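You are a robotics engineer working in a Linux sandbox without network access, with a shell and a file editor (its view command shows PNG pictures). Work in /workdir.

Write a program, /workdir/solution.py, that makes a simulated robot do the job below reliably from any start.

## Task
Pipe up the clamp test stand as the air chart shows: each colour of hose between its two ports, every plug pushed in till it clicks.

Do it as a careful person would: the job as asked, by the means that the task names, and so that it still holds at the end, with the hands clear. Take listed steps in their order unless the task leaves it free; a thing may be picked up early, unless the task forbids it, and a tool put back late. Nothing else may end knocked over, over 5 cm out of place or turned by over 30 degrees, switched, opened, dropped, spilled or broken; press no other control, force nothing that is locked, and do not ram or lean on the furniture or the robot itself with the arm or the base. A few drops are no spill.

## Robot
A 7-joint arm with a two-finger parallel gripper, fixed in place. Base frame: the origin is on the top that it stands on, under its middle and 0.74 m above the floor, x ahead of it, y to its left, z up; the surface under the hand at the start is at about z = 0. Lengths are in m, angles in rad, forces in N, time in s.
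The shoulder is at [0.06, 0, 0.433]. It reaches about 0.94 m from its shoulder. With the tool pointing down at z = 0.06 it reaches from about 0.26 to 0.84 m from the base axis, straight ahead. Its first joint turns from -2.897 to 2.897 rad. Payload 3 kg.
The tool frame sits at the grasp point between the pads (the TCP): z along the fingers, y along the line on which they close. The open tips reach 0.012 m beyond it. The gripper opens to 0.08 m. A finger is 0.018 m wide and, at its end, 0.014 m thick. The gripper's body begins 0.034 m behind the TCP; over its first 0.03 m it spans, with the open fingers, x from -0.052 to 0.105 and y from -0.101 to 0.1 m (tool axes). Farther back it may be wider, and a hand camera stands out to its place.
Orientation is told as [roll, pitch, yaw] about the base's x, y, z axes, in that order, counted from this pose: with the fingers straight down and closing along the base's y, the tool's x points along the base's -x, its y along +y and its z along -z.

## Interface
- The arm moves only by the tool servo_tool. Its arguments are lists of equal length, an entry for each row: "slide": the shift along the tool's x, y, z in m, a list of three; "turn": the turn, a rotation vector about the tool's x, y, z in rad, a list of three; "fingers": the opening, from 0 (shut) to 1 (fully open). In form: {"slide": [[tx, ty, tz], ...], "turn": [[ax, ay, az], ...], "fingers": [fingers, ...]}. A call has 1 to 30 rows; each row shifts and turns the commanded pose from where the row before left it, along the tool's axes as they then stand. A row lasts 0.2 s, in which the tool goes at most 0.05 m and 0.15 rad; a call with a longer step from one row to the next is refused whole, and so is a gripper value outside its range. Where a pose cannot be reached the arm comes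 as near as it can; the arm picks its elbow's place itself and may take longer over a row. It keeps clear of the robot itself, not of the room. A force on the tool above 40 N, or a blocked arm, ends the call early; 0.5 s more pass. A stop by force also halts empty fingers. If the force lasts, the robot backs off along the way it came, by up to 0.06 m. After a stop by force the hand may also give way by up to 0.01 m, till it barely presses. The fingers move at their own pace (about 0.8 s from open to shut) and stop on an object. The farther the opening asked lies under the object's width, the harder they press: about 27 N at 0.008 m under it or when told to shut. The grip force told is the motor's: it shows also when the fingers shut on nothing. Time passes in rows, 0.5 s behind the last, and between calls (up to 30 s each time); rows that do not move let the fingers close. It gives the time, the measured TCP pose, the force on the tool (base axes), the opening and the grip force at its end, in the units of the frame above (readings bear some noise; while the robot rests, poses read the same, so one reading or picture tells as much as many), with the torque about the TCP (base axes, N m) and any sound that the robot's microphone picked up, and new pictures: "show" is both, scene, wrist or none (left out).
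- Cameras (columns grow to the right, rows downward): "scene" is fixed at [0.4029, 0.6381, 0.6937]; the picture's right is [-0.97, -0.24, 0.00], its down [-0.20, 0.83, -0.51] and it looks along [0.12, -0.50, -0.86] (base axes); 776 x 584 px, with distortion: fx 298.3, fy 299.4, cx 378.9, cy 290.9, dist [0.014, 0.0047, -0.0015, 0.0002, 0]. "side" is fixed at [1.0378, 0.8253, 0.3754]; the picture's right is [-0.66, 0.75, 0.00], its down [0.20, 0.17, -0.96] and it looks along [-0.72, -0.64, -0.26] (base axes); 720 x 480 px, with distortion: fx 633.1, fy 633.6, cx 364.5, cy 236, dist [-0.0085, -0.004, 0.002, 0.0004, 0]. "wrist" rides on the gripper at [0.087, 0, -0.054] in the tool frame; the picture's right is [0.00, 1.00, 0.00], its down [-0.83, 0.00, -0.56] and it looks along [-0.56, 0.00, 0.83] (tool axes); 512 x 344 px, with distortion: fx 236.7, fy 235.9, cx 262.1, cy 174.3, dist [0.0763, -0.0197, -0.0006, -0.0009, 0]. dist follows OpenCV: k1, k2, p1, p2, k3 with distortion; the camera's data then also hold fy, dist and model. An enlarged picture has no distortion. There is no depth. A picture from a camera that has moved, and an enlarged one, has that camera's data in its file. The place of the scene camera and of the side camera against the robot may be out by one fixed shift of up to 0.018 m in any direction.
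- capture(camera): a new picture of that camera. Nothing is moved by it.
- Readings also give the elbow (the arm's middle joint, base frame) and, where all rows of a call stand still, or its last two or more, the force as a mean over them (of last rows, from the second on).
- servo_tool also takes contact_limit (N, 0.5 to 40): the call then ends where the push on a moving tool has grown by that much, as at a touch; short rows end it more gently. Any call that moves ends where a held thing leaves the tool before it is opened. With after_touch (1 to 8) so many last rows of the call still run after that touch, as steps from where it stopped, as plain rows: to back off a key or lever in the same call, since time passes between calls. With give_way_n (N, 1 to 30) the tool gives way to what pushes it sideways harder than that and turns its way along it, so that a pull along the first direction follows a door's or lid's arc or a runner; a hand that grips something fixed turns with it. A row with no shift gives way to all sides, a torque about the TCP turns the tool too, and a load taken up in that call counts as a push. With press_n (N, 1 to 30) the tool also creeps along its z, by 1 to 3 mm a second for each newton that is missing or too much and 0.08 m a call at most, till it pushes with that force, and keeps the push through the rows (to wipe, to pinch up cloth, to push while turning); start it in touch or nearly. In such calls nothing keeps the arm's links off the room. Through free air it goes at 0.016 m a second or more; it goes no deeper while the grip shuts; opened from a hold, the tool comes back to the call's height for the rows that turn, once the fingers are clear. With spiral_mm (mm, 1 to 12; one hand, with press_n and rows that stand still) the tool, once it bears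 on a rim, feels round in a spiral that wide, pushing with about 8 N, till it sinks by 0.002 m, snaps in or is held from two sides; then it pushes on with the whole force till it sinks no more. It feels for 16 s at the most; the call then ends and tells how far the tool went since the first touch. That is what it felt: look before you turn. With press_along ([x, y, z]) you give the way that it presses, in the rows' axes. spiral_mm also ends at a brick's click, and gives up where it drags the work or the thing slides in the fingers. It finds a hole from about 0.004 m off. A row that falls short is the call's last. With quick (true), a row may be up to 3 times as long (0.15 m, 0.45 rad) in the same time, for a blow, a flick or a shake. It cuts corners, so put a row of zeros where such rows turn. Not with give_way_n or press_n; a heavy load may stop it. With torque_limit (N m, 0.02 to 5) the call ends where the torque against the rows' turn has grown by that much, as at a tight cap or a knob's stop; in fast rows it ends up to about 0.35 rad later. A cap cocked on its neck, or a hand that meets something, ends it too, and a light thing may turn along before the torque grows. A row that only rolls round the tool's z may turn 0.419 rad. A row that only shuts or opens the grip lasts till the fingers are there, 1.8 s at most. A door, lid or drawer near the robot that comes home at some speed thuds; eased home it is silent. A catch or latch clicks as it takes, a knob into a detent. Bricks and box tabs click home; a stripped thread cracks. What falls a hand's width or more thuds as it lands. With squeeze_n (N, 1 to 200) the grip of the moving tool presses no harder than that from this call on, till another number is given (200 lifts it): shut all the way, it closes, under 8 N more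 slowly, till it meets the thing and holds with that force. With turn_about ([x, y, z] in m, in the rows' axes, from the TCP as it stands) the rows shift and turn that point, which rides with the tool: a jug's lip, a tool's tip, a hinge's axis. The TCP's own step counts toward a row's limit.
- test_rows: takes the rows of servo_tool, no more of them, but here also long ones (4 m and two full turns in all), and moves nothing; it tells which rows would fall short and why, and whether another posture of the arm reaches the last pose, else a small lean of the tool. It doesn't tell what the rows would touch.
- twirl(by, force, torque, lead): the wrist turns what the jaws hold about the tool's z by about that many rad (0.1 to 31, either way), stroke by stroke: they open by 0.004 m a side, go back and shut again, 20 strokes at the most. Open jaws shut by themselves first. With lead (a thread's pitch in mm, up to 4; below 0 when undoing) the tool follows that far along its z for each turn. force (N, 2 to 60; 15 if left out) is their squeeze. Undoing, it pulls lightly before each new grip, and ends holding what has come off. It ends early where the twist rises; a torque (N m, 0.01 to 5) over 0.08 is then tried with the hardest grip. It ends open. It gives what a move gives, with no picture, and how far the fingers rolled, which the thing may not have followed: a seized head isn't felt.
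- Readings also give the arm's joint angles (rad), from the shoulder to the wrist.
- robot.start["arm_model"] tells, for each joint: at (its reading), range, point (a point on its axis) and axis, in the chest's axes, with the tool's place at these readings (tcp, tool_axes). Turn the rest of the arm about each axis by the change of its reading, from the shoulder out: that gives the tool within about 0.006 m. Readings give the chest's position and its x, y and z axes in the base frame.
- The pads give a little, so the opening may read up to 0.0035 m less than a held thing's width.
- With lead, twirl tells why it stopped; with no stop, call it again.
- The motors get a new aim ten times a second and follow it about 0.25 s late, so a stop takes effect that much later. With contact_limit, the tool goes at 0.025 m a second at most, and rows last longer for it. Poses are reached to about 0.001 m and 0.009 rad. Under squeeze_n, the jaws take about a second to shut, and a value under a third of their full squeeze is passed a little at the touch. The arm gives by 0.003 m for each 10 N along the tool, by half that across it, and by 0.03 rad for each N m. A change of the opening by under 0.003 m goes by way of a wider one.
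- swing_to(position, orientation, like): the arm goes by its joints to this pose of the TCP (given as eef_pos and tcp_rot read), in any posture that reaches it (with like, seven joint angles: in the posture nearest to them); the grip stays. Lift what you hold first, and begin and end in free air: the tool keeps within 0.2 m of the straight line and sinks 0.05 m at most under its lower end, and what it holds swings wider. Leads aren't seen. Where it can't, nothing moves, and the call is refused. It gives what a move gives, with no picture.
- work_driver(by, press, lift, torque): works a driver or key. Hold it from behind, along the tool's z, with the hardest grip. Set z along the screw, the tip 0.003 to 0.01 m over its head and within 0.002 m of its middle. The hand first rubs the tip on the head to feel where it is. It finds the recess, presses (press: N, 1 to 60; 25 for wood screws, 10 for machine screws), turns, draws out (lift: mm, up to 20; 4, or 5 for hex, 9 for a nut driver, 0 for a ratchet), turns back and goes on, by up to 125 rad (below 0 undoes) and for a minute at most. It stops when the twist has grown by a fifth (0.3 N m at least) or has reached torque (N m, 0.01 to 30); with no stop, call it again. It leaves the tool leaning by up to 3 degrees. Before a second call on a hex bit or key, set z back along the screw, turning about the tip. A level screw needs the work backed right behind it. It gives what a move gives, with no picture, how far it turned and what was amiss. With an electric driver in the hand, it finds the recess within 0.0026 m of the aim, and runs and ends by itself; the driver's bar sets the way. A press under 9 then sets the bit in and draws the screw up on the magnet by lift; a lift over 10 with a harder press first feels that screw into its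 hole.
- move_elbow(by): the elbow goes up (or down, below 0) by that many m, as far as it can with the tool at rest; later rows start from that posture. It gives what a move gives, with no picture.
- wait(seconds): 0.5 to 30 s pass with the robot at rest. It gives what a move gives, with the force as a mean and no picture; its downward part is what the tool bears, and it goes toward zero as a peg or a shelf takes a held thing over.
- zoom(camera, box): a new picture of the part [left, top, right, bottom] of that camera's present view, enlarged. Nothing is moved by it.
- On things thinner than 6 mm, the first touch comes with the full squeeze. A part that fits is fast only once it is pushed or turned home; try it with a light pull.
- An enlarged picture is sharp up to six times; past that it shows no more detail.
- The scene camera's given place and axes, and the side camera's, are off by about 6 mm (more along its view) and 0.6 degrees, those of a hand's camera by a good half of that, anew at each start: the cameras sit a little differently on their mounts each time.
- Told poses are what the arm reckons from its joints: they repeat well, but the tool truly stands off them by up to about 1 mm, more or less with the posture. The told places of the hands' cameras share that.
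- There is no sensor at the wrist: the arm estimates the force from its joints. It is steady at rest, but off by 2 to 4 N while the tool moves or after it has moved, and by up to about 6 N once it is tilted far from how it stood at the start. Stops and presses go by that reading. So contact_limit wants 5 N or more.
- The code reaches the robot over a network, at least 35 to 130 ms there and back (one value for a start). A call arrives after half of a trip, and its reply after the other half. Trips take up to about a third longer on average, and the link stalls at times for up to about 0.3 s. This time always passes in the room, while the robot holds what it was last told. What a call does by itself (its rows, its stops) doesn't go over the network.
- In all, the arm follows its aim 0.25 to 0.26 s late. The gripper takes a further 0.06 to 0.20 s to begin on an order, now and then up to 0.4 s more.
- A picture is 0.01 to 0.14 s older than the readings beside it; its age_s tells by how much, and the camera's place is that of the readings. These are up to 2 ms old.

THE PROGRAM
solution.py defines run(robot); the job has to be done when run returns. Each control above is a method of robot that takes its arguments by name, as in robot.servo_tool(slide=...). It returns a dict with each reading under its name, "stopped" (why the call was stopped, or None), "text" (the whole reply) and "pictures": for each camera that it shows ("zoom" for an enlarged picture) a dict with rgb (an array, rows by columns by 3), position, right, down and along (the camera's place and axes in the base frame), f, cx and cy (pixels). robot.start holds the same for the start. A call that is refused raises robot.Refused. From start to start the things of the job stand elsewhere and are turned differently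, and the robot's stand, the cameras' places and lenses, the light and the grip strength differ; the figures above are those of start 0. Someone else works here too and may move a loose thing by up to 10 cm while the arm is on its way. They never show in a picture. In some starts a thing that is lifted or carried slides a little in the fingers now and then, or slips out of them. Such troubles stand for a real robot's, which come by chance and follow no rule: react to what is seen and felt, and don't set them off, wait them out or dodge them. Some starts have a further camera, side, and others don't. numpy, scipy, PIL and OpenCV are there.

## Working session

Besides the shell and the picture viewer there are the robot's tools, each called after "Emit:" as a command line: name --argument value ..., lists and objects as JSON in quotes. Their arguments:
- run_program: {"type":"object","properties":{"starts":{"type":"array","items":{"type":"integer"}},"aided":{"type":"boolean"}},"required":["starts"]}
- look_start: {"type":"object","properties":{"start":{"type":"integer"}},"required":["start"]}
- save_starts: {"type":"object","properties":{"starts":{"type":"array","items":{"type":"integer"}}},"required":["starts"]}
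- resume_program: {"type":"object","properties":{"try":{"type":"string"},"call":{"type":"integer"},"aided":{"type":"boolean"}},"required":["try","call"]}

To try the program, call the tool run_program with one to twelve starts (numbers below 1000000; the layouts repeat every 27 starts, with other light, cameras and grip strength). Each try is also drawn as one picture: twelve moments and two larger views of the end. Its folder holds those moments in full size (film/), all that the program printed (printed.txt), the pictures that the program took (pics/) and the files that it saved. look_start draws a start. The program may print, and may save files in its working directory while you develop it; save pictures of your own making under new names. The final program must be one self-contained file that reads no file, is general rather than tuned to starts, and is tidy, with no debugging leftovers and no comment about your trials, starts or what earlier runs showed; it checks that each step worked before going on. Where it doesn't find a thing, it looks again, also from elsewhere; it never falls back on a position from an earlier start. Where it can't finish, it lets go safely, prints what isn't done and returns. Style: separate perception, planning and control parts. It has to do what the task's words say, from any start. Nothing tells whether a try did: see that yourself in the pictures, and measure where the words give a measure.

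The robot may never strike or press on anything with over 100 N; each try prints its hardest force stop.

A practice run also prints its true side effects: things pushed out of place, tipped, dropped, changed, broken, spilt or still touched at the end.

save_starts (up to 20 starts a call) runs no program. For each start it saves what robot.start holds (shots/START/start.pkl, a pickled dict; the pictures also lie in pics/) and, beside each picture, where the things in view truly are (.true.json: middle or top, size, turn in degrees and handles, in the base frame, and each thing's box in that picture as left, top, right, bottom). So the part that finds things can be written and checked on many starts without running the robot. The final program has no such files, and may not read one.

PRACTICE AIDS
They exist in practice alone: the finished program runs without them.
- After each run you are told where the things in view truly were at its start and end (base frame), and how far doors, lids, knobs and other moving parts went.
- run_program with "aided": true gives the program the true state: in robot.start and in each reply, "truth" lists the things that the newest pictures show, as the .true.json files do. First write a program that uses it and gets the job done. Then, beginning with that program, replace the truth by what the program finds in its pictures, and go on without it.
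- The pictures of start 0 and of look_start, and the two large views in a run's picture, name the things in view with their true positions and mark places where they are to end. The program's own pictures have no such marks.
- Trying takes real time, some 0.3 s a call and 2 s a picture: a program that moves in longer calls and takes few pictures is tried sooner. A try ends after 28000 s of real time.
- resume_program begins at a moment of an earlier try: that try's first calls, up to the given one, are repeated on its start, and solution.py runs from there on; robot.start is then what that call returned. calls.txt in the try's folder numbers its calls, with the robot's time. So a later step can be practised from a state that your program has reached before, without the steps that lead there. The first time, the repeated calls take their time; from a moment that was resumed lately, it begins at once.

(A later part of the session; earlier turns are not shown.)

```bash
cd /workdir && cat src/22_plan.py
```

```text
# ---- room for the hand ------------------------------------------------------

def block_surface(near, far, spacing):
    """Points on the faces of a block of the hand."""
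    nx, ny, nz = (int(abs(size) / spacing) + 2 for size in (far[1] - far[0], far[3] - far[2], far[4] - near[4]))
    grid = np.array([plane_grid(np.linspace(x0, x1, nx), np.linspace(y0, y1, ny), z)
                     for x0, x1, y0, y1, z in np.linspace(near, far, nz)])
    outside = np.ones(grid.shape[:3], bool)
    outside[1:-1, 1:-1, 1:-1] = False
    return grid[outside]


@lru_cache
def finger_shape(opening):
    """All that the fingers sweep as they close from an opening on a plug."""
    finger = block_surface((-0.009, 0.009, 0.006, opening / 2 + 0.014, 0.012),
                           (-0.011, 0.011, 0.006, opening / 2 + 0.029, -0.034), 0.003)
    return cKDTree(np.concatenate([finger, finger * (1, -1, 1)]))


BODY_SHAPE = cKDTree(np.concatenate([block_surface(*block, 0.006) for block in HAND_BLOCKS]))


class Room:
    """What stands and lies in the way of the hand when it handles one hose."""

    def __init__(self, stand, hoses, colour):
        self.stand = stand
        self.filled = set().union(*(hose.ports for hose in hoses.values()))
        self.strands = np.concatenate([hose.points for other, hose in hoses.items() if other != colour])
        plugs = [plug.point(np.array([-0.015, -0.005, 0.005, 0.014]))
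                 for other, hose in hoses.items() if other != colour for plug in hose.plugs]
        self.plugs = np.reshape(plugs, (-1, 3))

    def _gap(self, points, spared):
        tops = [top + UP * 0.036 * (port in self.filled) for port, top in PORTS.items() if port != spared]
        local = self.stand.to_local(points)
        low = points[:, 2] < 0.125
        gaps = (points[:, 2], 0.9 * (local[:, 1] - CHART_FRONT + 0.45 * local[:, 2]),
                box_distance(local[low], (PLATE,) + FITTINGS), post_distance(local[low], tops),
                box_distance(points, ROBOT_MOUNT) - 0.002)
        return min(gap.min(initial=0.03) for gap in gaps)

    def gaps(self, pose, opening, spared=None):
        """How far the fingers, and the rest of the hand, stay from all fixed things."""
        frame = pose.frame
        return np.array([self._gap(frame.to_base(shape.data), spared)
                         for shape in (finger_shape(opening), BODY_SHAPE)])

    def crowding(self, pose, opening):
        """0 with all other hoses and plugs well clear, 1 or more where the hand would touch one."""
        def overlap(shape, points, radius):
            gap = shape.query(pose.frame.to_local(points), distance_upper_bound=0.02)[0].min(initial=1.0)
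            return np.clip((radius + 0.004 - gap) / 0.004, 0, 1.3)

        fingers = finger_shape(opening)
        return (overlap(fingers, self.strands, HOSE_RADIUS) ** 2 + 0.2 * overlap(BODY_SHAPE, self.strands, 0.004)
                + 2 * overlap(fingers, self.plugs, 0.006) ** 2 + 2 * overlap(BODY_SHAPE, self.plugs, 0.005) ** 2)

    def elbow_room(self, place):
        """Distance from a place to the nearest other hose or plug."""
        return np.linalg.norm(np.concatenate([self.strands, self.plugs]) - place, axis=1).min(initial=1.0)

    def raised_clear(self, pose):
        while np.any(self.gaps(pose, PICK_OPENING) < (0.004, 0.008)) and pose.tip[2] < 0.4:
            pose = pose.shifted(UP * 0.005)
        return pose


# ---- choices ----------------------------------------------------------------

PICK_OPENING = 0.026
PINCH_OPENING = 0.018
RELEASE_OPENING = 0.022
GRIP_BEHIND = 0.008         # the hand holds a plug this far behind its middle
LOOK_HEIGHT = 0.04          # from this far over a grasp, the hand looks and goes straight down
SIGHT_HEIGHT = 0.024        # the same over a port
WHOLE_LENGTH = HOSE_LENGTH + 2 * PLUG_HALF      # from one plug's tail to the other's nose
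HANG_DROP, HANG_BACK = 0.402, 0.055             # where the other nose hangs, from a hand with a plug
TETHER = 0.29               # a free plug is dragged along once it is this far from the other's port
TAUT_BEND = 0.022           # radius of the bends at the ends of a hose that is just taut
CARRY_HEIGHT = 0.24
PINCH_COST = 4.0
# Pinches as (skew to the hose, lean, how much less the fingers open): the plain ones, then the awkward ones.
PINCH_STYLES = (list(itertools.product((0, -30, 30), (0, 25), (0.0,))),
                list(itertools.product((-15, 15), (0, 25, 45), (0.0,))) + [(-40, 45, 0.0), (40, 45, 0.0)],
                list(itertools.product((0, -15, 15, -30, 30), (0, 35), (0.005,))))


@dataclass
class Hold:
    """A place on a hose, the way and the length from there to the end to be moved, and the end that stays."""
    place: np.ndarray
    way: np.ndarray
    root: np.ndarray
    tail: float

    @property
    def on_plug(self):
        return self.tail < 2 * PLUG_HALF


@dataclass
class Grasp:
    """A way to take a plug for plugging in, or else to pinch a hold and draw the hose's end into the open."""
    cost: float
    colour: str
    pose: Pose
    plug: Part = None
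    hold: Hold = None
    turn: float = 0.0           # the hand's heading against the hold's way
    opening: float = PICK_OPENING


def shortfall(value, wanted):
    return np.clip(1 - value / wanted, 0, None) ** 2


def tip_drop(lean):
    """How far the fingers' lowest corner is under the grasp point."""
    return 0.012 * np.cos(np.radians(lean)) + 0.009 * abs(np.sin(np.radians(lean)))


def grasp_pose(plug, heading, lean, rise):
    tilt = np.degrees(np.arcsin(plug.axis[2]))
    above = np.cross(plug.axis, heading_vector(heading + 90.0))
    pose = Pose(plug.point(-GRIP_BEHIND) + rise * above, heading, lean + tilt)
    return pose.at_height(max(pose.tip[2], tip_drop(pose.lean) + 0.001))


def seat_pose(held, port, heading):
    lean = -np.degrees(np.arctan2(held.axis[0], held.axis[2]))
    return Pose(port + UP * SHOULDER - tool_axes(heading, lean) @ held.centre, heading, lean)


def withdrawn(pose, by):
    return pose.shifted(-by * pose.frame.axes[:, 2])


def windings(heading):
    """The values of a heading that the wrist may be wound to."""
    return [value for value in heading % 360 + np.array([0.0, 360.0]) if value < 470]


def lengths_along(points, start):
    """Length of hose from the point nearest to `start` to each of its points."""
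    gaps = np.linalg.norm(points[:, None] - points, axis=2)
    links = np.maximum(gaps * (gaps < 0.012), minimum_spanning_tree(gaps).toarray())
    offsets = np.linalg.norm(points - start, axis=1)
    return dijkstra(links, directed=False, indices=offsets.argmin()) + offsets.min()


def winding_cost(root, start, seat):
    """How much a rooted hose is twisted, or wound round the hand, as its end is carried to a seat."""
    before = nearest_turn(heading_of(start.tip - root), start.heading)
    after = nearest_turn(heading_of(seat.tip - root), before)
    return (abs(seat.heading - start.heading - 2 * (after - before)) / 200
            + (max(abs(seat.heading - after) - 150, 0) / 60) ** 2)


def crossing_cost(root, seat):
    """How much the hand at a seat stands between the plug and the hose's root."""
    return 4 * shortfall(abs(nearest_turn(heading_of(root - seat.tip), seat.heading) - seat.heading), 100)


def cheapest(grasps):
    return min(grasps, key=lambda grasp: grasp.cost, default=None)


class Planner:
    """Chooses grasps, places and ways for the hoses as they were last seen."""

    def __init__(self, kinematics, stand, piping, hoses):
        self.kinematics, self.stand, self.piping, self.hoses = kinematics, stand, piping, hoses
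        self.rooms = {colour: Room(stand, hoses, colour) for colour in COLOURS}
        self.last_seats = lru_cache(self._last_seats)

    def port(self, name):
        return self.stand.to_base(PORTS[name])

    def ports_to_fill(self, colour):
        """The empty ports of a hose, in the order in which to fill them: the valve's last."""
        return [port for port in reversed(self.piping[colour]) if port not in self.hoses[colour].ports]

    def _reachable(self, grasps, above=LOOK_HEIGHT):
        """The grasps that the arm can take, dearer near its limits."""
        if not grasps:
            return []
        margins = self.kinematics.solve([grasp.pose for grasp in grasps], above)[1]
        return [replace(grasp, cost=grasp.cost + 2 * shortfall(margin, 0.3) + 8 * shortfall(margin, 0.12))
                for grasp, margin in zip(grasps, margins) if margin > 0.02]

    def _last_seats(self, colour, lean):
        """The seats in a hose's last port for a plug that was taken with this lean."""
        plug = Part(UP * PLUG_REST, heading_vector(0.0), UP)
        return self.seats(colour, plug.within(grasp_pose(plug, 0.0, lean, 0.009).frame), self.ports_to_fill(colour)[-1])

    def _onward_cost(self, colour, root, pose, lean):
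        """How much dearer than need be the seat of a hose's second plug gets if it is taken so."""
        least = min((seat.cost + crossing_cost(root, seat.pose) for seat in self.last_seats(colour, 45)), default=0)
        return min([seat.cost + crossing_cost(root, seat.pose) + winding_cost(root, pose, seat.pose) - least
                    for seat in self.last_seats(colour, lean)] + [PINCH_COST + 1])

    # ---- what to take -------------------------------------------------------

    def plug_grasps(self, colour, plug):
        room, grasps = self.rooms[colour], []
        for heading, skew, lean, rise in itertools.product(
                windings(heading_of(plug.axis)), (0, -12, 12), (45, 41, 37), (0.009, 0.012)):
            pose = grasp_pose(plug, heading + skew, lean, rise)
            fingers, body = room.gaps(pose, PICK_OPENING)
            if fingers > 0.0003 and body > 0.003:
                cost = (2 * room.crowding(pose, PICK_OPENING) + 4 * shortfall(body, 0.009)
                        + 0.07 * abs(skew) + 0.15 * (45 - lean) + 250 * (rise - 0.009))
                if self.hoses[colour].ports:
                    cost += self._onward_cost(colour, self.roots(colour)[0], pose, lean)
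                grasps.append(Grasp(cost, colour, pose, plug))
        return self._reachable(grasps)

    def roots(self, colour):
        """Where the hose is fast, or else both of its ends."""
        hose = self.hoses[colour]
        if hose.ports:
            return [self.port(min(hose.ports)) + UP * (SHOULDER + PLUG_HALF)]
        if len(hose.points) == 0:
            return [self.stand.origin]
        end = hose.points[lengths_along(hose.points, hose.points[0]).argmax()]
        return [end, hose.points[lengths_along(hose.points, end).argmax()]]

    def _whole_length(self, hose, lengths):
        """How far it is from a hose's root to its far nose, given the lengths to its points."""
        for plug in hose.plugs:
            gaps = np.linalg.norm(hose.points - plug.point(-PLUG_HALF), axis=1)
            to_nose = lengths[gaps.argmin()] + gaps.min() + 2 * PLUG_HALF
            if to_nose > lengths.max():
                return to_nose
        return max(WHOLE_LENGTH, min(lengths.max(), 0.44) + 0.035)

    def far_end(self, colour, place):
        return max(self.roots(colour), key=lambda end: np.linalg.norm(end - place))

    def _holds(self, colour):
        """The places for a pinch on a hose and on its plugs."""
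        hose = self.hoses[colour]
        for plug in hose.plugs:
            yield Hold(plug.point(-GRIP_BEHIND), plug.axis, self.far_end(colour, plug.centre), PLUG_HALF + GRIP_BEHIND)
        for root in self.roots(colour) if len(hose.points) else []:
            lengths = lengths_along(hose.points, root)
            tails = self._whole_length(hose, lengths) - lengths
            for k in np.unique(lengths // 0.015, return_index=True)[1]:
                near = np.linalg.norm(hose.points - hose.points[k], axis=1) < 0.012
                if near.sum() >= 5 and 0.055 < tails[k] < (0.27 if hose.ports else 0.34):
                    way = unit((lengths[near] - lengths[near].mean()) @ hose.points[near] + 1e-12)
                    yield Hold(hose.points[near].mean(0), way, root, tails[k])

    def _pinch_pose(self, colour, hold, heading, lean, opening):
        """The fingers as far past a hold as they go without touching anything else; or None."""
        collars = np.reshape([plug.point(COLLAR_AT) for plug in self.hoses[colour].plugs if not hold.on_plug], (-1, 3))
        floors = np.array([0.0, PLATE[5], hold.place[2] - HOSE_RADIUS * (1 + hold.on_plug)])
        for tips in np.unique(np.clip(floors + 0.0013, hold.place[2] - 0.007, floors[-1] + 0.0014)):
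            pose = Pose(hold.place, heading, lean).at_height(tips + tip_drop(lean))
            if (np.all(self.rooms[colour].gaps(pose, opening) > (0.001, 0.004))
                    and np.all(finger_shape(opening).query(pose.frame.to_local(collars))[0] > 0.012)):
                return pose
        return None

    def pinches(self, colour):
        """Ways to take a hose just to move it, the nearer to a free end the better; awkward ones if need be."""
        holds = [hold for hold in self._holds(colour) if abs(hold.way[2]) < 0.8]
        grasps = []
        for styles in PINCH_STYLES:
            found = []
            for hold, turn, (skew, lean, narrower) in itertools.product(holds, (0, 180), styles):
                opening = (PICK_OPENING if hold.on_plug else PINCH_OPENING) - narrower
                heading = nearest_turn(heading_of(hold.way) + turn + skew, 275)
                pose = self._pinch_pose(colour, hold, heading, lean, opening)
                if pose and (abs(skew) + 3000 * narrower < 20 or not hold.on_plug):
                    cost = (PINCH_COST + 10 * (hold.tail - 0.03) + 3 * self.rooms[colour].crowding(pose, opening)
                            + 0.02 * lean + abs(skew) / 60 + 300 * narrower + 1.0 * (turn == 0))
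                    found.append(Grasp(cost, colour, pose, None, hold, turn + skew, opening))
            grasps += self._reachable(sorted(found, key=lambda grasp: grasp.cost)[:200])
            if grasps and cheapest(grasps).cost < PINCH_COST + 3:
                break
        return grasps

    def next_grasp(self, tried):
        """The best grasp to go on with, shunning those `tried` in vain; None if there is none.

        A hose that is begun is finished first, and upper hoses go before lower ones.
        """
        counts = {colour: len(hose.ports) for colour, hose in self.hoses.items()}
        empty = set(PORTS) - self.rooms[COLOURS[0]].filled
        delays = {colour: 0 for colour in COLOURS if counts[colour] == 1}
        for colour in [colour for colour in COLOURS if counts[colour] == 0]:
            delays[colour] = (10 + 2 * sum(counts[other] == 0 for other in self.hoses[colour].under)
                              + 15 * sum(len(CROWDS.get(port, set()) & empty) for port in self.piping[colour]))

        def weighed(grasp):
            alike = [other for other in tried
                     if other.colour == grasp.colour and (other.plug is None) == (grasp.plug is None)]
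            vain = sum(0.8 + 1.5 * (np.linalg.norm(other.pose.tip - grasp.pose.tip) < 0.025) for other in alike)
            return replace(grasp, cost=grasp.cost + delays[grasp.colour] + vain)

        grasps = [weighed(grasp) for colour in delays for plug in self.hoses[colour].plugs
                  for grasp in self.plug_grasps(colour, plug)]
        for colour in sorted(delays, key=delays.get):
            if not grasps or cheapest(grasps).cost > PINCH_COST + delays[colour]:
                grasps += map(weighed, self.pinches(colour))
        return cheapest(grasps)

    # ---- where to put it ----------------------------------------------------

    def landings(self, colour, anchor, farthest, near, rooted):
        """Ways for a plug to lie on the open bench, easy to take, its hose leading to the anchor."""
        room, grasps = self.rooms[colour], []
        spots = plane_grid(np.r_[-0.30:0.36:0.025], np.r_[0.13:0.215:0.02], PLUG_REST).reshape(-1, 3)
        for local, bend in itertools.product(spots, (0, -20, 20)):
            place = self.stand.to_base(local)
            slack = farthest - np.linalg.norm((place - anchor)[:2])
            plug = Part(place, heading_vector(heading_of(place - anchor) + bend), UP)
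            for heading in windings(heading_of(plug.axis)) if 0 < slack < 0.1 else []:
                pose = grasp_pose(plug, heading, 45, 0.009)
                cost = (3 * shortfall(room.elbow_room(place), 0.045) + 4 * abs(local[1] - 0.16) + 0.05 * abs(bend)
                        + 10 * slack + 5 * abs(local[0] - self.stand.to_local(near)[0]))
                grasps.append(Grasp(cost, colour, pose, plug))
        grasps = self._reachable(grasps)
        for grasp in grasps if rooted else []:
            grasp.cost += self._onward_cost(colour, anchor, grasp.pose, 45)
        for skew in (-18, 18) if grasps else ():
            poses = [replace(grasp.pose, heading=grasp.pose.heading + skew).shifted(-0.015 * grasp.plug.axis)
                     for grasp in grasps]
            for grasp, pose, margin in zip(grasps, poses, self.kinematics.solve(poses)[1]):
                grasp.cost += shortfall(max(margin, 0), 0.2) + shortfall(room.gaps(pose, PICK_OPENING)[1], 0.008)
        return grasps

    def seat_is_clear(self, colour, seat, port, angles):
        """Whether hand and arm get to a seat from the posture just over it."""
        return (self.rooms[colour].gaps(seat, RELEASE_OPENING, port).min() > 0
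                and self.kinematics.settle(angles[None], [seat], 5)[1][0] > -0.05)

    def seats(self, colour, held, port):
        """The ways to hold the plug home in the port."""
        room, seats = self.rooms[colour], []
        for seat in self._reachable([Grasp(0.0, colour, seat_pose(held, self.port(port), heading))
                                     for heading in np.r_[40:200:4.0, 340:490:4.0]], SIGHT_HEIGHT):
            poses = [seat.pose.shifted(UP * -0.002)] + [withdrawn(seat.pose, by) for by in (0.015, 0.03, 0.08)]
            gap = min(room.gaps(pose, RELEASE_OPENING, port).min() for pose in poses)
            if gap > 0.002:
                seat.cost += 5 * shortfall(gap, 0.012) + room.crowding(seat.pose, RELEASE_OPENING)
                seats.append(seat)
        return seats

    def first_seat(self, colour, held, port):
        """For a hose's first plug: its seat, where the other lands, and the pose that hangs it there; or None.

        A hose that is bent double is twisted by twice the angle that its bend is swung round,
        so the hand hangs it with the heading that makes up for this.
        """
        options = []
        for seat, landing in itertools.product(self.seats(colour, held, port),
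                                               self.landings(colour, self.port(port), TETHER, self.stand.origin, True)):
            swing = (heading_of(landing.plug.centre - self.port(port)) - seat.pose.heading) % 360 - 180
            heading = seat.pose.heading + 2 * swing
            over = self.aloft(landing.plug.point(PLUG_HALF), heading, HANG_DROP)
            cost = seat.cost + landing.cost + abs(over.heading - heading) / 100 + 3 * shortfall(180 - abs(swing), 60)
            options.append((cost, seat.pose, landing.plug, over.shifted(HANG_BACK * heading_vector(over.heading))))
        return min(options, key=lambda option: option[0])[1:] if options else None

    def second_seat(self, colour, held, port, start):
        """The seat of a hose's second plug, the hand not across the hose nor twisting it much; or None."""
        root = self.roots(colour)[0]
        seats = self.seats(colour, held, port)
        for seat in seats:
            seat.cost += winding_cost(root, start, seat.pose) + crossing_cost(root, seat.pose)
        return cheapest(seats).pose if seats else None

    # ---- by which way -------------------------------------------------------

    def aloft(self, place, heading, height):
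        """An easy pose with the fingers down, over the bench before the stand and near a place."""
        local = self.stand.to_local(place)
        tip = self.stand.to_base([local[0], np.clip(local[1], 0.07, 0.21), height])
        shoulder = self.kinematics.points[0]
        span = np.array([0.34 if height < 0.4 else 0.28, 0.68])
        tip[0] = np.clip(tip[0], *(shoulder[0] + np.sqrt(np.maximum(span ** 2 - tip[1] ** 2, 0.01))))
        side = heading_of(tip - shoulder)
        return Pose(tip, np.clip(heading, side + 80, side + 370), 0.0)

    def straightening(self, colour, held, start):
        """A slack and a just taut pose that draw a rooted hose away from the robot; None if it is far from that.

        A hose keeps the arch behind its first plug, which could else come to rest on the platform.
        """
        root = self.roots(colour)[0]
        if box_distance(root, ROBOT_MOUNT) > 0.07:
            return None
        way = unit(np.array([0.62, 0.72, 0.3]))
        pose = Pose(np.zeros(3), 100.0 if start.heading < 240 else 380.0, 45.0)
        plug = held.carried_by(pose.frame)
        in_bends = sum(TAUT_BEND * (2 - np.linalg.norm(way + axis)) for axis in (UP, plug.axis))
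        taut = pose.shifted(root + (HOSE_LENGTH - in_bends) * way - plug.point(-PLUG_HALF))
        return taut.shifted(-0.09 * way), taut

    def way_to_port(self, colour, start, seat):
        """Poses by which a hose's second plug is carried; the wrist is wound with the fingers down."""
        way = [start.at_height(0.3)]
        if np.sum(box_distance(self.stand.to_local(self.hoses[colour].points), [UNDER_LEVER]) == 0) > 3:
            way = [start.at_height(0.16)] + [Pose(self.stand.to_base(place), start.heading, 0.0) for place in ROUND_LEVER]
        for share in (0.25, 0.75) if abs(seat.heading - start.heading) > 120 else (0.5,):
            between = start.toward(seat, share)
            way.append(self.aloft(between.tip, between.heading, CARRY_HEIGHT))
        return [tethered(pose, self.roots(colour)[0], 0.31) for pose in way]

    def way_to_draw_out(self, grasp, landing):
        """Poses by which a pinched hose's end is lifted, hung over the landing place and laid down."""
        begun = bool(self.hoses[grasp.colour].ports)
        height = max(grasp.hold.tail + 0.04, 0.14)
        heading = nearest_turn(landing.pose.heading + grasp.turn, grasp.pose.heading)
        over = self.aloft(landing.plug.point(PLUG_HALF), heading, height)
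        low = replace(over, tip=landing.plug.point(PLUG_HALF - grasp.hold.tail) + UP * 0.023)
        lifted = self.aloft(grasp.pose.tip, grasp.pose.heading, max(height, 0.2 * begun))
        way = [grasp.pose.shifted(UP * 0.08), lifted, over, low]
        if begun:
            way[1:] = [tethered(pose, grasp.hold.root, 0.9 * (WHOLE_LENGTH - grasp.hold.tail) - 0.03) for pose in way[1:]]
        return way[:1] + [self.rooms[grasp.colour].raised_clear(pose) for pose in way[1:]]


def tethered(pose, root, reach):
    offset = pose.tip - root
    return replace(pose, tip=root + offset * min(1, reach / np.linalg.norm(offset)))
```

```bash
cd /workdir && cat tails/debug.py && cat ev.py st.py && ls
```

```text
# ---- debug tail
import pickle, time, traceback, os
np.set_printoptions(precision=4, suppress=True, linewidth=250)
_F = open('log.txt', 'w'); _N = [0]; _J = []; _CALLS=[0]
def _log(*a):
    print('%6.1f c%d' % (_J[0].arm.reading['time_s'] if _J else 0, _CALLS[0]), *a, file=_F); _F.flush()
def _pd(p): return dict(rgb=cv2.imencode('.png', p.rgb.astype(np.uint8))[1], f=p.f, cx=p.middle[0], cy=p.middle[1], position=p.told.origin, right=p.told.axes[:, 0], down=p.told.axes[:, 1], along=p.told.axes[:, 2])
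def _fmt(x):
    if isinstance(x, Pose): return 'Pose(%s h%.0f l%.1f)' % (x.tip, x.heading, x.lean)
    if isinstance(x, Part): return 'Part(%s %s)' % (x.centre, x.axis.round(3))
    if isinstance(x, Grasp): return 'Grasp(%.1f %s %s %s tail %.2f)' % (x.cost, x.colour, _fmt(x.pose), 'plug' if x.plug else 'PINCH', x.hold.tail if x.hold else 0)
    if isinstance(x, tuple): return ' '.join(_fmt(y) for y in x)
    if isinstance(x, (float, np.floating)): return '%.3f' % x
    if isinstance(x, (dict, list, Picture, Frame)) or callable(x): return '.'
    return str(x)
def _wrap(cls, name, before=False):
    f = getattr(cls, name)
    def g(self, *a, **k):
        if before: _log('>', name)
        try: r = f(self, *a, **k)
        except Setback as e:
            _log('!!', name, e); raise
        if not before: _log('<', name, _fmt(a), '->', _fmt(r))
        return r
    setattr(cls, name, g)
for _n in ['take_plug', 'take_hose', 'lay_out', 'set_down', 'let_go', 'draw_out', 'plug_in']: _wrap(Job, _n, True)
for _n in ['sight', 'enter', 'find_landing']: _wrap(Job, _n)
for _n in ['next_grasp', 'first_seat', 'second_seat']: _wrap(Planner, _n)
_move0 = Arm._move
def _move(self, control, goal, **k):
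    def c(**k):
        try: r = control(**k)
        except self.robot.Refused as e:
            _log('REFUSED', str(e)[:150], goal.origin, k.get('like') and np.round(k['like'],2)); raise
        _CALLS[0]+=1; self.reading = r; p = self.kinematics.pose_of(self.measured(), self.angles)
        off=np.linalg.norm(p.tip-goal.origin)
        _log('   ', 'swing' if 'like' in k else 'servo', r['eef_pos'], 'h%.0f l%.0f' % (p.heading, p.lean), 'F', r['ft_force'], 'w', r['grip_width'], ('ELBOW %s'%r['elbow'] if self.kinematics.stand is not None and self.kinematics.stand.to_local(r['elbow'])[1]<-.24 else ''), 'OFF %.3f'%off if off>.012 else '', 'STOP ' + str(r['stopped'])[:110] if r['stopped'] else '', *[l[:110] for l in r['text'].splitlines() if 'heard' in l or 'short' in l or 'reach' in l])
        return r
    return _move0(self, c, goal, **k)
Arm._move = _move
def _truth(tag):
    arm=_J[0].arm
    if 'truth' in arm.robot.start:
        _CALLS[0]+=1; c=_J[0].tried[-1].colour
        for t in arm.robot.capture(camera='scene')['truth']:
            if t['name']==c+' air plug': _log('truth', tag, t['centre'], 'tool', (1000*arm.measured().to_local(t['centre'])).round(1), t.get('yaw'), t.get('tilt'))
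_lay0=Job.lay_out
def _lay(self, *a):
    r=_lay0(self, *a); _truth('hang'); return r
Job.lay_out=_lay
_zoom0=Arm._zoom
def _zoom(self,box):
    _CALLS[0]+=1; return _zoom0(self,box)
Arm._zoom=_zoom
_fit0 = EdgeFitter.fit
def _fit(self, guesses, *a):
    part, q = _fit0(self, guesses, *a); p = self.picture; _N[0] += 1; arm = _J[0].arm
    im = p.rgb.astype(np.uint8)[:, :, ::-1].copy()
    for u, v in p.project(self.edges_of(part, p.eye)):
        m = (u + v) / 2; cv2.line(im, tuple(np.int32((u + m) * 8)), tuple(np.int32((v + m) * 8)), (255, 0, 255), 1, cv2.LINE_AA, 4)
    cv2.putText(im, '%d t%.0f q%.2f' % (_N[0], arm.reading['time_s'], q), (5, 20), 0, .6, (0, 255, 255), 2)
    cv2.imwrite('f%03d.jpg' % _N[0], im)
    h = part.within(arm.aim)
    _log('fit', _N[0], self.edges_of.__name__, 'q%.2f' % q, _fmt(part), 'moved', (part.centre - guesses[0].centre) * 1000, 'tool', (h.centre * 1000).round(1), 'ang %.1f %.1f' % (np.degrees(np.arctan2(h.axis[0], h.axis[2])), np.degrees(h.axis[1])))
    pickle.dump(dict(pic=_pd(p), mount=arm.mount, kind=self.edges_of.__name__, part=vars(part), guess=vars(guesses[len(guesses)//2]), q=q, aim=vars(arm.aim), holding=arm.holding), open('f%03d.pkl' % _N[0], 'wb'))
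    return part, q
EdgeFitter.fit = _fit
_T = []; _wide0 = Arm.wide_pictures
def _wide(self, *a):
    _T.append(_wide0(self, *a)); del _T[:-3]; return _T[-1]
Arm.wide_pictures = _wide
_find0 = HoseFinder.find; _S = [0]
def _find(self, views, latched):
    H = _find0(self, views, latched); v = views[-1]; _S[0] += 1
    BGR = dict(red=(0, 0, 255), blue=(255, 80, 0), black=(255, 0, 255), green=(0, 255, 0), yellow=(0, 255, 255))
    im = v.rgb[:, :, ::-1].astype(np.uint8).copy()
    cv2.putText(im, '%d t%.0f' % (_S[0], _J[0].arm.reading['time_s']), (160, 60), 0, 1.2, (0, 0, 255), 3)
    cv2.imwrite('r%02d.jpg' % _S[0], im)
    for c, h in H.items():
        for p, u in zip(h.points[::2], v.project(h.points[::2])): cv2.circle(im, tuple(np.int32(u)), 1, BGR[c], 1)
        for p in h.plugs:
            a, b = v.project(p.point(np.array([-.015, .0225]))); cv2.arrowedLine(im, tuple(np.int32(a)), tuple(np.int32(b)), (255, 255, 255), 2)
        if len(h.ports)<2: _log('survey', _S[0], c, len(h.points), h.ports or '', h.under or '', *['%s h%.0f t%.0f' % (p.centre.round(3), heading_of(p.axis), np.degrees(np.arcsin(p.axis[2]))) for p in h.plugs])
    cv2.imwrite('s%02d.jpg' % _S[0], im)
    pickle.dump(dict(tiles=[[_pd(p) for p in t] for t in _T], mount=_J[0].arm.mount, stand=vars(self.stand), cast=_J[0].cast, latched=set(_J[0].latched)), open('s%02d.pkl' % _S[0], 'wb'))
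    return H
HoseFinder.find = _find
_init0 = Job.__init__
def _init(self, robot):
    _init0(self, robot); _J.append(self)
Job.__init__ = _init
MOST_STEPS = 24
import sys,re,glob
# one line per step
for f in sorted(sum((glob.glob('runs/%s/log.txt'%p) for p in sys.argv[1:]),[])):
    out=[];n=0
    for l in open(f):
        m=re.search(r'survey (\d+)',l)
        if m:n=int(m[1])
        m=re.search(r'next_grasp.*Grasp\((\S+) (\w+) .*(plug|PINCH)',l)
        if m: out.append('%d:%s%s'%(n,m[2][:3],'~' if m[3]=='PINCH' else ''))
        elif '< enter' in l: out[-1]+='+' if 'True' in l else '-'
        elif 'heard' in l and out: out[-1]+='*' if 'snap' in l else '[thud]' if 'thud' in l else '[?]'
        elif '!!' in l and out and not out[-1].endswith(')'): out[-1]+='(%s)'%l.split('!! ')[1].strip()[:42]
        if out and ('passed its limit' in l): out[-1]+='[F40@%s]'%l.split()[1]
        if out and ('blocked' in l): out[-1]+='[BLK@%s]'%l.split()[1]
        if out and ('REFUSED' in l): out[-1]+='[REF@%s]'%l.split()[1]
    print(f.split('/')[1],' '.join(out))
import sys,re
# st.py run step : log lines of one step
n=0
for l in open('runs/%s/log.txt'%sys.argv[1]):
    m=re.search(r'survey (\d+)',l)
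    if m:n=int(m[1])
    if str(n) in sys.argv[2].split(',') and (len(sys.argv)<4 or re.search(sys.argv[3],l)): print(re.sub(r' +',' ',l.rstrip())[:190])
base.py
build.sh
c1.py
c2.py
e1.py
ed.py
ev.py
k1.py
k10.py
k11.py
k12.py
k13.py
k2.py
k3.py
k4.py
k5.py
k6.py
k7.py
k8.py
k9.py
ld.py
log.txt
m1.py
m2.py
m3.py
m4.py
m5.py
m6.py
pics
runs
s1.py
sh.py
sheet.py
shots
show.py
sol.py
solution.py
src
src_v1
src_v2
src_v3
src_v4
src_v5
st.py
start0
t1.py
t10.py
t11.py
t12.py
t13.py
t14.py
t15.py
t16.py
t17.py
t2.py
t3.py
t4.py
t5.py
t6.py
t7.py
t8.py
t9.py
tails
v
viz.py
```

```bash
cd /workdir && python ev.py '021_start*' '020_start*'
```

```text
020_start10 1:bla+* 2:bla+* 3:blu+* 4:blu+* 5:yel~ 6:yel+* 7:yel+* 8:gre+* 9:gre+* 10:red~ 11:red+* 12:red+*
020_start12 1:bla+* 2:bla+* 3:yel~ 4:yel+* 5:yel~ 6:yel[F40@c333]+* 7:gre+* 8:gre~ 9:gre+* 10:red+* 11:red+*
020_start33 1:bla+* 2:bla+* 3:blu+* 4:blu+* 5:red+* 6:red+* 7:yel~ 8:yel+* 9:yel+* 10:gre+* 11:gre+*
020_start54 1:bla+*[BLK@c103][BLK@c105][F40@c106] 2:bla+* 3:yel~ 4:yel+* 5:yel~ 6:yel+* 7:gre+* 8:gre+* 9:blu~ 10:blu~ 11:blu+* 12:blu~ 13:blu+* 14:red+* 15:red+*
020_start57 1:bla+*[REF@c106] 2:bla-+* 3:yel[REF@c204]+* 4:yel~ 5:yel+* 6:gre+* 7:gre~ 8:gre+* 9:blu~ 10:blu+* 11:blu+* 12:red+* 13:red+*
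020_start82 1:bla+* 2:bla+* 3:yel~ 4:yel+* 5:yel~ 6:yel+* 7:gre+* 8:gre~ 9:gre+* 10:blu~ 11:blu+* 12:blu+* 13:red---+* 14:red~ 15:red+*
021_start13 1:bla+* 2:bla+* 3:yel-+* 4:yel~
021_start14 1:bla+* 2:bla+* 3:blu~ 4:blu+* 5:blu~ 6:blu+* 7:red~ 8:red+* 9:red+* 10:yel~ 11:yel+* 12:yel~ 13:yel~ 14:yel+* 15:gre+* 16:gre~ 17:gre+*
021_start15 1:bla+* 2:bla~ 3:bla+* 4:blu-----(plug_in the plug did not go into clamp CLO) 5:blu--+* 6:blu~[F40@c379] 7:blu+* 8:red+* 9:red~ 10:red+* 11:yel+* 12:yel~ 13:yel+* 14:gre+* 15:gre+*
021_start16 1:bla-+--+(plug_in the plug did not go into clamp OPE) 2:bla+-+* 3:bla--+* 4:blu+* 5:blu+* 6:yel+* 7:yel+* 8:red-+* 9:red+* 10:gre+* 11:gre+*
021_start17 1:bla+* 2:bla+* 3:blu+* 4:blu+* 5:red+* 6:red+* 7:yel~ 8:yel+* 9:yel~ 10:yel+* 11:gre+* 12:gre+*
021_start18 1:bla+* 2:bla+* 3:blu+* 4:blu+* 5:red+* 6:red+* 7:yel~ 8:yel+* 9:yel~ 10:yel+* 11:gre+* 12:gre+*
021_start20 1:bla+* 2:bla+* 3:yel+* 4:yel+* 5:gre++* 6:gre~ 7:gre+* 8:blu~ 9:blu+* 10:blu(take_plug the plug is not properly in the ) 11:blu+* 12:red+* 13:red+*
021_start21 1:bla+* 2:bla(take_plug the plug is not properly in the ) 3:bla(sight the plug is not properly in the fing) 4:bla+* 5:blu+(plug_in the plug has turned too far in the) 6:blu(take_plug the plug is not where it was see) 7:blu(take_plug the plug is not where it was see) 8:blu~ 9:yel+* 10:yel~ 11:yel+* 12:blu++(plug_in the plug has turned too far in the) 13:gre+* 14:gre+* 15:blu+* 16:blu~ 17:blu+-+-+(plug_in the plug did not go into valve GRI) 18:blu+* 19:red~ 20:red+* 21:red+*
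021_start22 1:bla+* 2:bla~ 3:bla+* 4:yel+* 5:yel+* 6:gre+* 7:gre~ 8:gre-+* 9:blu~ 10:blu+* 11:blu+* 12:red(plug_in the plug has turned too far in the) 13:red~ 14:red+* 15:red~ 16:red+*
021_start23 1:bla+* 2:bla+* 3:yel+* 4:yel(take_plug there is no room to take the plu) 5:yel~ 6:yel+* 7:gre+* 8:gre~ 9:gre+* 10:blu~ 11:blu+* 12:blu+* 13:red~ 14:red+* 15:red~ 16:red+*
021_start24 1:bla+* 2:bla+* 3:yel+* 4:yel+* 5:gre
021_start39 1:bla+* 2:bla+* 3:yel~ 4:yel+* 5:yel~ 6:yel+* 7:gre+* 8:gre~ 9:gre+* 10:blu~ 11:blu+* 12:blu+* 13:red+* 14:red+*
```

```bash
cd /workdir && cat src/10_pictures.py src/12_fit.py
```

```text
# =============================================================================
# Perception
# =============================================================================

class Picture:
    """An enlarged, hence undistorted, picture with its camera."""

    def __init__(self, data, mount=np.zeros(6)):
        self.rgb = np.asarray(data["rgb"], np.float32)
        self.f = float(data["f"])
        self.middle = np.array([data["cx"], data["cy"]], float)
        axes = np.column_stack([data["right"], data["down"], data["along"]])
        self.told = Frame(np.array(data["position"], float), Rotation.from_matrix(axes).as_matrix())
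        self.remount(mount)

    def remount(self, mount):
        """Correct the told camera pose by a shift and a turn in its own axes."""
        self.camera = Frame(self.told.to_base(mount[:3]), self.told.axes @ rotation(mount[3:]))
        self.eye = self.camera.origin

    def project(self, points):
        local = self.camera.to_local(points)
        return self.middle + self.f * local[..., :2] / np.maximum(local[..., 2:], 1e-6)

    def rays(self, pixels):
        flat = (np.asarray(pixels) - self.middle) / self.f
        return flat @ self.camera.axes[:, :2].T + self.camera.axes[:, 2]

    def scale(self, point):
        """Pixels to the metre at a point."""
        return self.f / self.camera.to_local(point)[2]

    def shows(self, points):
        pixels = self.project(points)
        return np.all((pixels > 1) & (pixels < np.array(self.rgb.shape[1::-1]) - 2), -1)

    def colours_at(self, points):
        return lookup(self.rgb, self.project(points))


def lookup(image, pixels):
    """Bilinear samples of an image at a two-dimensional array of pixels."""
    return cv2.remap(image, np.asarray(pixels, np.float32), None, cv2.INTER_LINEAR,
                     borderMode=cv2.BORDER_REPLICATE)


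def plane_grid(xs, ys, z):
    x, y = np.meshgrid(xs, ys)
    return np.stack([x, y, np.full_like(x, z)], -1)


def disc(radius):
    return cv2.getStructuringElement(cv2.MORPH_ELLIPSE, (2 * radius + 1, 2 * radius + 1))


# ---- the stand --------------------------------------------------------------

def centre_of_hole(picture, guess):
    """Fit a circle to the rim of a dark hole; None if it is no port's hole."""
    spokes = heading_vector(np.arange(0.0, 360.0, 10.0))
    radii = np.arange(0.0015, 0.0058, 0.0001)
    design = np.column_stack([spokes[:, :2], np.ones(len(spokes))])
    centre = guess.copy()
    for _ in range(2):
        grey = picture.colours_at(centre + spokes[:, None] * radii[:, None]).mean(-1)
        rise = np.maximum(np.diff(grey, axis=1), 1e-3) ** 3
        rim = rise @ (radii[1:] - 0.00005) / rise.sum(1)
        circle = np.linalg.lstsq(design, rim, rcond=None)[0]
        centre[:2] += circle[:2]
    is_round = np.std(rim - design @ circle) < 0.00025
    return centre if is_round and 0.0033 < circle[2] < 0.0046 else None


def find_holes(picture):
    """Dark discs in bright rings, placed at the ports' mean height."""
    step, height = 0.0007, 0.064
    rows, columns = picture.rgb.shape[:2]
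    rays = picture.rays([(0, 0), (columns, 0), (0, rows), (columns, rows)])
    corners = picture.eye + rays * (height - picture.eye[2]) / np.minimum(rays[:, 2:], -0.5)
    low, high = corners.min(0), corners.max(0)
    grid = plane_grid(np.arange(low[0], high[0], step), np.arange(low[1], high[1], step), height)
    grey = cv2.GaussianBlur(np.log(picture.colours_at(grid).mean(-1) + 10), (0, 0), 0.8)

    def ring(radius, count):
        shifts = np.rint(heading_vector(np.arange(count) * 360.0 / count) * radius / step)
        return np.array([np.roll(grey, (int(dy), int(dx)), (0, 1)) for dx, dy, _ in shifts])

    contrast = ring(0.0055, 16).min(0) - np.maximum(grey, ring(0.0021, 8).max(0))
    contrast *= ndimage.binary_erosion(picture.shows(grid), iterations=10)
    peaks = (contrast == ndimage.maximum_filter(contrast, 11)) & (contrast > 0.15)
    centres = [centre_of_hole(picture, guess) for guess in grid[peaks]]
    return [centre for centre in centres if centre is not None]


def level_frame(x, y, yaw):
    return Frame(np.array([x, y, 0.0]), rotation(UP * yaw))


def locate_stand(pictures):
    """The stand's frame and the hand camera's mounting error, from the ports' holes.

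    Returns None unless enough of the pattern of ports is seen.
    """
    seen = [(picture, hole) for picture in pictures for hole in find_holes(picture)]
    if len(seen) < 7:
        return None
    holes = np.array([hole for _, hole in seen])

    def gaps(place):
        return np.linalg.norm((holes[:, None] - level_frame(*place).to_base(PORT_TOPS))[..., :2], axis=2)

    guesses = [(*(hole - rotation(UP * yaw) @ port)[:2], yaw)
               for hole in holes for port in PORT_TOPS[1:4] for yaw in np.linspace(-0.5, 0.5, 21)]
    place = min(guesses, key=lambda guess: np.minimum(gaps(guess).min(0), 0.02).sum())
    matches = [(picture, picture.project(hole), gap.argmin())
               for (picture, hole), gap in zip(seen, gaps(place)) if gap.min() < 0.02]
    if len({port for _, _, port in matches}) < 7:
        return None

    def misfit(x):
        for picture in pictures:
            picture.remount(x[3:])
        ports = level_frame(*x[:3]).to_base(PORT_TOPS)
        errors = [picture.project(ports[port]) - pixel for picture, pixel, port in matches]
        return np.concatenate(errors + [x[3:6] * 100, x[6:] * 50])

    start = np.concatenate([place, np.zeros(6)])
    rough = least_squares(misfit, start, loss="soft_l1", x_scale=0.01).x
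    best = least_squares(misfit, rough, loss="cauchy", f_scale=0.7, x_scale=0.01).x
    if np.median(np.abs(misfit(best))) > 1.0:
        return None
    return level_frame(*best[:3]), best[3:]


# ---- exact poses of plugs and ports, from their edges -----------------------

def facing(part, eye):
    """Unit vectors across a part's axis, toward the eye and sideways, and the eye's distance."""
    toward = eye - part.centre
    toward = toward - (toward @ part.axis) * part.axis
    distance = np.linalg.norm(toward)
    return toward / distance, np.cross(part.axis, toward / distance), distance


def pieces(line):
    return np.stack([line[:-1], line[1:]], 1)


def flanks(part, eye, start, end, count):
    """Both sides of a turned surface between two (along, radius) stations."""
    toward, side, distance = facing(part, eye)
    along, radius = np.linspace(start, end, count + 1).T
    middle = part.point(along) + np.outer(radius ** 2 / distance, toward)
    half = np.outer(radius * np.sqrt(np.maximum(1 - (radius / distance) ** 2, 0.01)), side)
    return [pieces(middle + half), pieces(middle - half)]


def arc(part, eye, along, radius, angles):
    toward, side, _ = facing(part, eye)
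    spokes = heading_vector(np.asarray(angles, float))[:, :2] @ np.array([toward, side])
    return pieces(part.point(along) + radius * spokes)


def plug_edges(plug, eye):
    """The edges that a plug shows to the eye, as short straight pieces."""
    edges = (flanks(plug, eye, (0.0125, 0.00347), (0.0200, 0.00347), 3)
             + flanks(plug, eye, (0.0201, 0.0035), (0.0225, 0.00247), 1)
             + flanks(plug, eye, (-0.0194, 0.00668), (-0.0105, 0.00668), 3)
             + flanks(plug, eye, (-0.0220, 0.0047), (-0.0197, 0.0067), 1))
    from_nose = (eye - plug.point(PLUG_HALF)) @ plug.axis > 0
    edges.append(arc(plug, eye, PLUG_HALF, 0.0024, np.array([-55, 0, 55]) + 180 * from_nose))
    edges.append(arc(plug, eye, -0.01962, 0.0067, np.linspace(-60, 60, 5)))
    across = np.array([plug.flat, np.cross(plug.axis, plug.flat)])
    normals = heading_vector(np.arange(6) * 60.0)[:, :2] @ across
    corners = heading_vector(np.arange(7) * 60.0 - 30)[:, :2] @ across * HEX_RADIUS
    shown = normals @ unit(eye - plug.centre) > 0.2
    for k in range(6):
        if shown[k] or shown[k - 1]:
            edges.append(pieces(plug.point(np.linspace(*HEX_SPAN, 4)) + corners[k]))
        if shown[k]:
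            edges += [pieces(plug.point(end) + np.linspace(corners[k], corners[k + 1], 3))
                      for end in HEX_SPAN]
    return np.concatenate(edges)


def port_edges(port, eye):
    """The edges of a port's ring, seen from the side and a little above."""
    return np.concatenate(
        flanks(port, eye, (-0.0100, PORT_RADIUS), (-0.0020, PORT_RADIUS), 6)
        + [arc(port, eye, 0.0, 0.0040, np.linspace(0, 360, 9)),
           arc(port, eye, 0.0, 0.0061, np.linspace(0, 360, 11)),
           arc(port, eye, -0.0018, PORT_RADIUS, np.linspace(-60, 60, 6))])


class EdgeFitter:
    """Lays the edges of a known shape on those of a close picture."""

    ALONG = np.linspace(0.1, 0.9, 7)[:, None]

    def __init__(self, picture, edges_of):
        self.picture, self.edges_of = picture, edges_of
        self.tone = np.log(picture.rgb + 25)

    def _pixels(self, edges):
        """Sample points on each piece, and the piece's normal, in the picture."""
        ends = self.picture.project(edges)
        run = ends[:, 1] - ends[:, 0]
        return ends[:, None, 0] + self.ALONG * run[:, None], unit(run[:, ::-1] * (1, -1) + 1e-9)

    def search(self, guesses, reach, keep=3):
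        """Shift each guess across the view by up to `reach`; the best ones first."""
        picture = self.picture
        scale = picture.scale(guesses[0].centre)
        cell = 0.00025
        shrink = 1 / (cell * scale)
        small = cv2.resize(self.tone, None, fx=shrink, fy=shrink, interpolation=cv2.INTER_AREA)
        small = cv2.GaussianBlur(small, (0, 0), 0.8)
        gy, gx = np.gradient(small, axis=(0, 1))
        xx, xy, yy = (gx * gx).mean(-1), (gx * gy).mean(-1), (gy * gy).mean(-1)
        span = int(reach / cell)
        margin = 2 * span + 1
        double_angle = np.stack([xx - yy, 2 * xy]) / (xx + yy + 0.02 ** 2)
        double_angle = np.pad(double_angle, ((0, 0), (margin, margin), (margin, margin)))
        limit = np.array(double_angle.shape[:0:-1]) - margin
        found = []
        for guess in guesses:
            points, normals = self._pixels(self.edges_of(guess, picture.eye))
            cells = np.rint((points[:, ::3] + 0.5) * shrink - 0.5).astype(int) + margin - span
            score = np.zeros((margin, margin), np.float32)
            for piece, (nx, ny) in zip(np.clip(cells, 0, limit), normals):
                window = sum(double_angle[:, y:y + margin, x:x + margin] for x, y in piece)
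                score += (nx * nx - ny * ny) * window[0] + 2 * nx * ny * window[1]
            dy, dx = np.unravel_index(score.argmax(), score.shape)
            shift = picture.camera.axes[:, :2] @ (dx - span, dy - span) * cell
            found.append((score.max() / np.sqrt(len(normals)), replace(guess, centre=guess.centre + shift)))
        found.sort(key=lambda item: -item[0])
        return [part for _, part in found[:keep]]

    def _measure(self, edges, reach, scale):
        """For each piece: offset (m) to the strongest edge nearby, its strength, the normal."""
        points, normals = self._pixels(edges)
        step = 0.00005
        count = int(reach / step) + 6
        offsets = np.arange(-count, count + 1) * step
        probes = points[:, :, None] + normals[:, None, None] * offsets[:, None] * scale
        profiles = lookup(self.tone, probes.reshape(-1, len(offsets), 2))
        profiles = profiles.reshape(len(edges), -1, len(offsets), 3).mean(1)
        slope = ndimage.gaussian_filter1d(profiles, 1.6, axis=1, order=1)
        slope = np.sqrt((slope ** 2).mean(-1))
        is_peak = (slope >= np.roll(slope, 1, 1)) & (slope >= np.roll(slope, -1, 1))
        favour = np.sqrt(slope) * is_peak * np.exp(-0.7 * (offsets / reach) ** 2)
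        best = favour[:, 6:-6].argmax(1) + 6
        left, top, right = (slope[np.arange(len(edges)), best + k] for k in (-1, 0, 1))
        fine = np.clip(0.5 * (left - right) / np.minimum(left - 2 * top + right, -1e-9), -1, 1)
        strength = top ** 2 / (top ** 2 + 0.006 ** 2) * self.picture.shows(edges).all(1)
        return offsets[best] + fine * step, strength, normals

    def refine(self, part, firmness):
        """Returns the fitted part and the share of its edges that were found.

        `firmness` weighs how little it may shift along and turn about the camera's three axes.
        """
        picture = self.picture
        axes = np.kron(np.eye(2), picture.camera.axes)
        spring = axes @ np.diag(np.square(firmness)) @ axes.T
        total = np.zeros(6)
        for reach in (0.0009, 0.0007, 0.0005, 0.0004, 0.0003, 0.0003):
            scale = picture.scale(part.centre)
            edges = self.edges_of(part, picture.eye)
            offsets, strength, normals = self._measure(edges, reach, scale)
            middles = edges.mean(1)
            arms = middles - part.centre
            motions = [np.broadcast_to(e, arms.shape) for e in np.eye(3)]
            motions += [np.cross(e, arms) for e in np.eye(3)]
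            here = picture.project(middles)
            jacobian = np.column_stack([
                ((picture.project(middles + 1e-5 * motion) - here) * normals).sum(1)
                for motion in motions]) / (1e-5 * scale)
            step = np.zeros(6)
            for tolerance in (reach, reach / 2, reach / 4, reach / 4):
                weight = strength / (1 + ((offsets - jacobian @ step) / tolerance) ** 2) / 0.0001 ** 2
                normal = jacobian.T @ (jacobian * weight[:, None]) + spring
                step = np.linalg.solve(normal, jacobian.T @ (weight * offsets) - spring @ total)
            total += step
            part = part.moved(step)
        agreement = strength / (1 + ((offsets - jacobian @ step) / 0.00012) ** 4)
        return part, agreement.mean()

    def fit(self, guesses, reach, firmness):
        fits = [self.refine(part, firmness) for part in self.search(guesses, reach)]
        return max(fits, key=lambda item: item[1])


def collar_colour(picture, plug, cast):
    across = np.outer(np.linspace(-0.005, 0.005, 9), facing(plug, picture.eye)[1])
    spots = plug.point(COLLAR_AT + np.linspace(-0.003, 0.003, 5))[:, None] + across
    tint = tint_of(np.median(picture.colours_at(spots), axis=(0, 1))) - cast
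    return min(COLOURS, key=lambda colour: np.linalg.norm(tint - TINTS.get(colour, 0)))


def variants(plug, yaws=(0,), pitches=(0,), rolls=(0,)):
    """The plug turned about its middle by every combination of these angles."""
    side = np.cross(plug.axis, plug.flat)
    turned = []
    for yaw, pitch, roll in itertools.product(yaws, pitches, rolls):
        turn = (rotation(plug.flat * np.radians(yaw)) @ rotation(side * np.radians(pitch))
                @ rotation(plug.axis * np.radians(roll)))
        turned.append(Part(plug.centre, turn @ plug.axis, turn @ plug.flat))
    return turned
```

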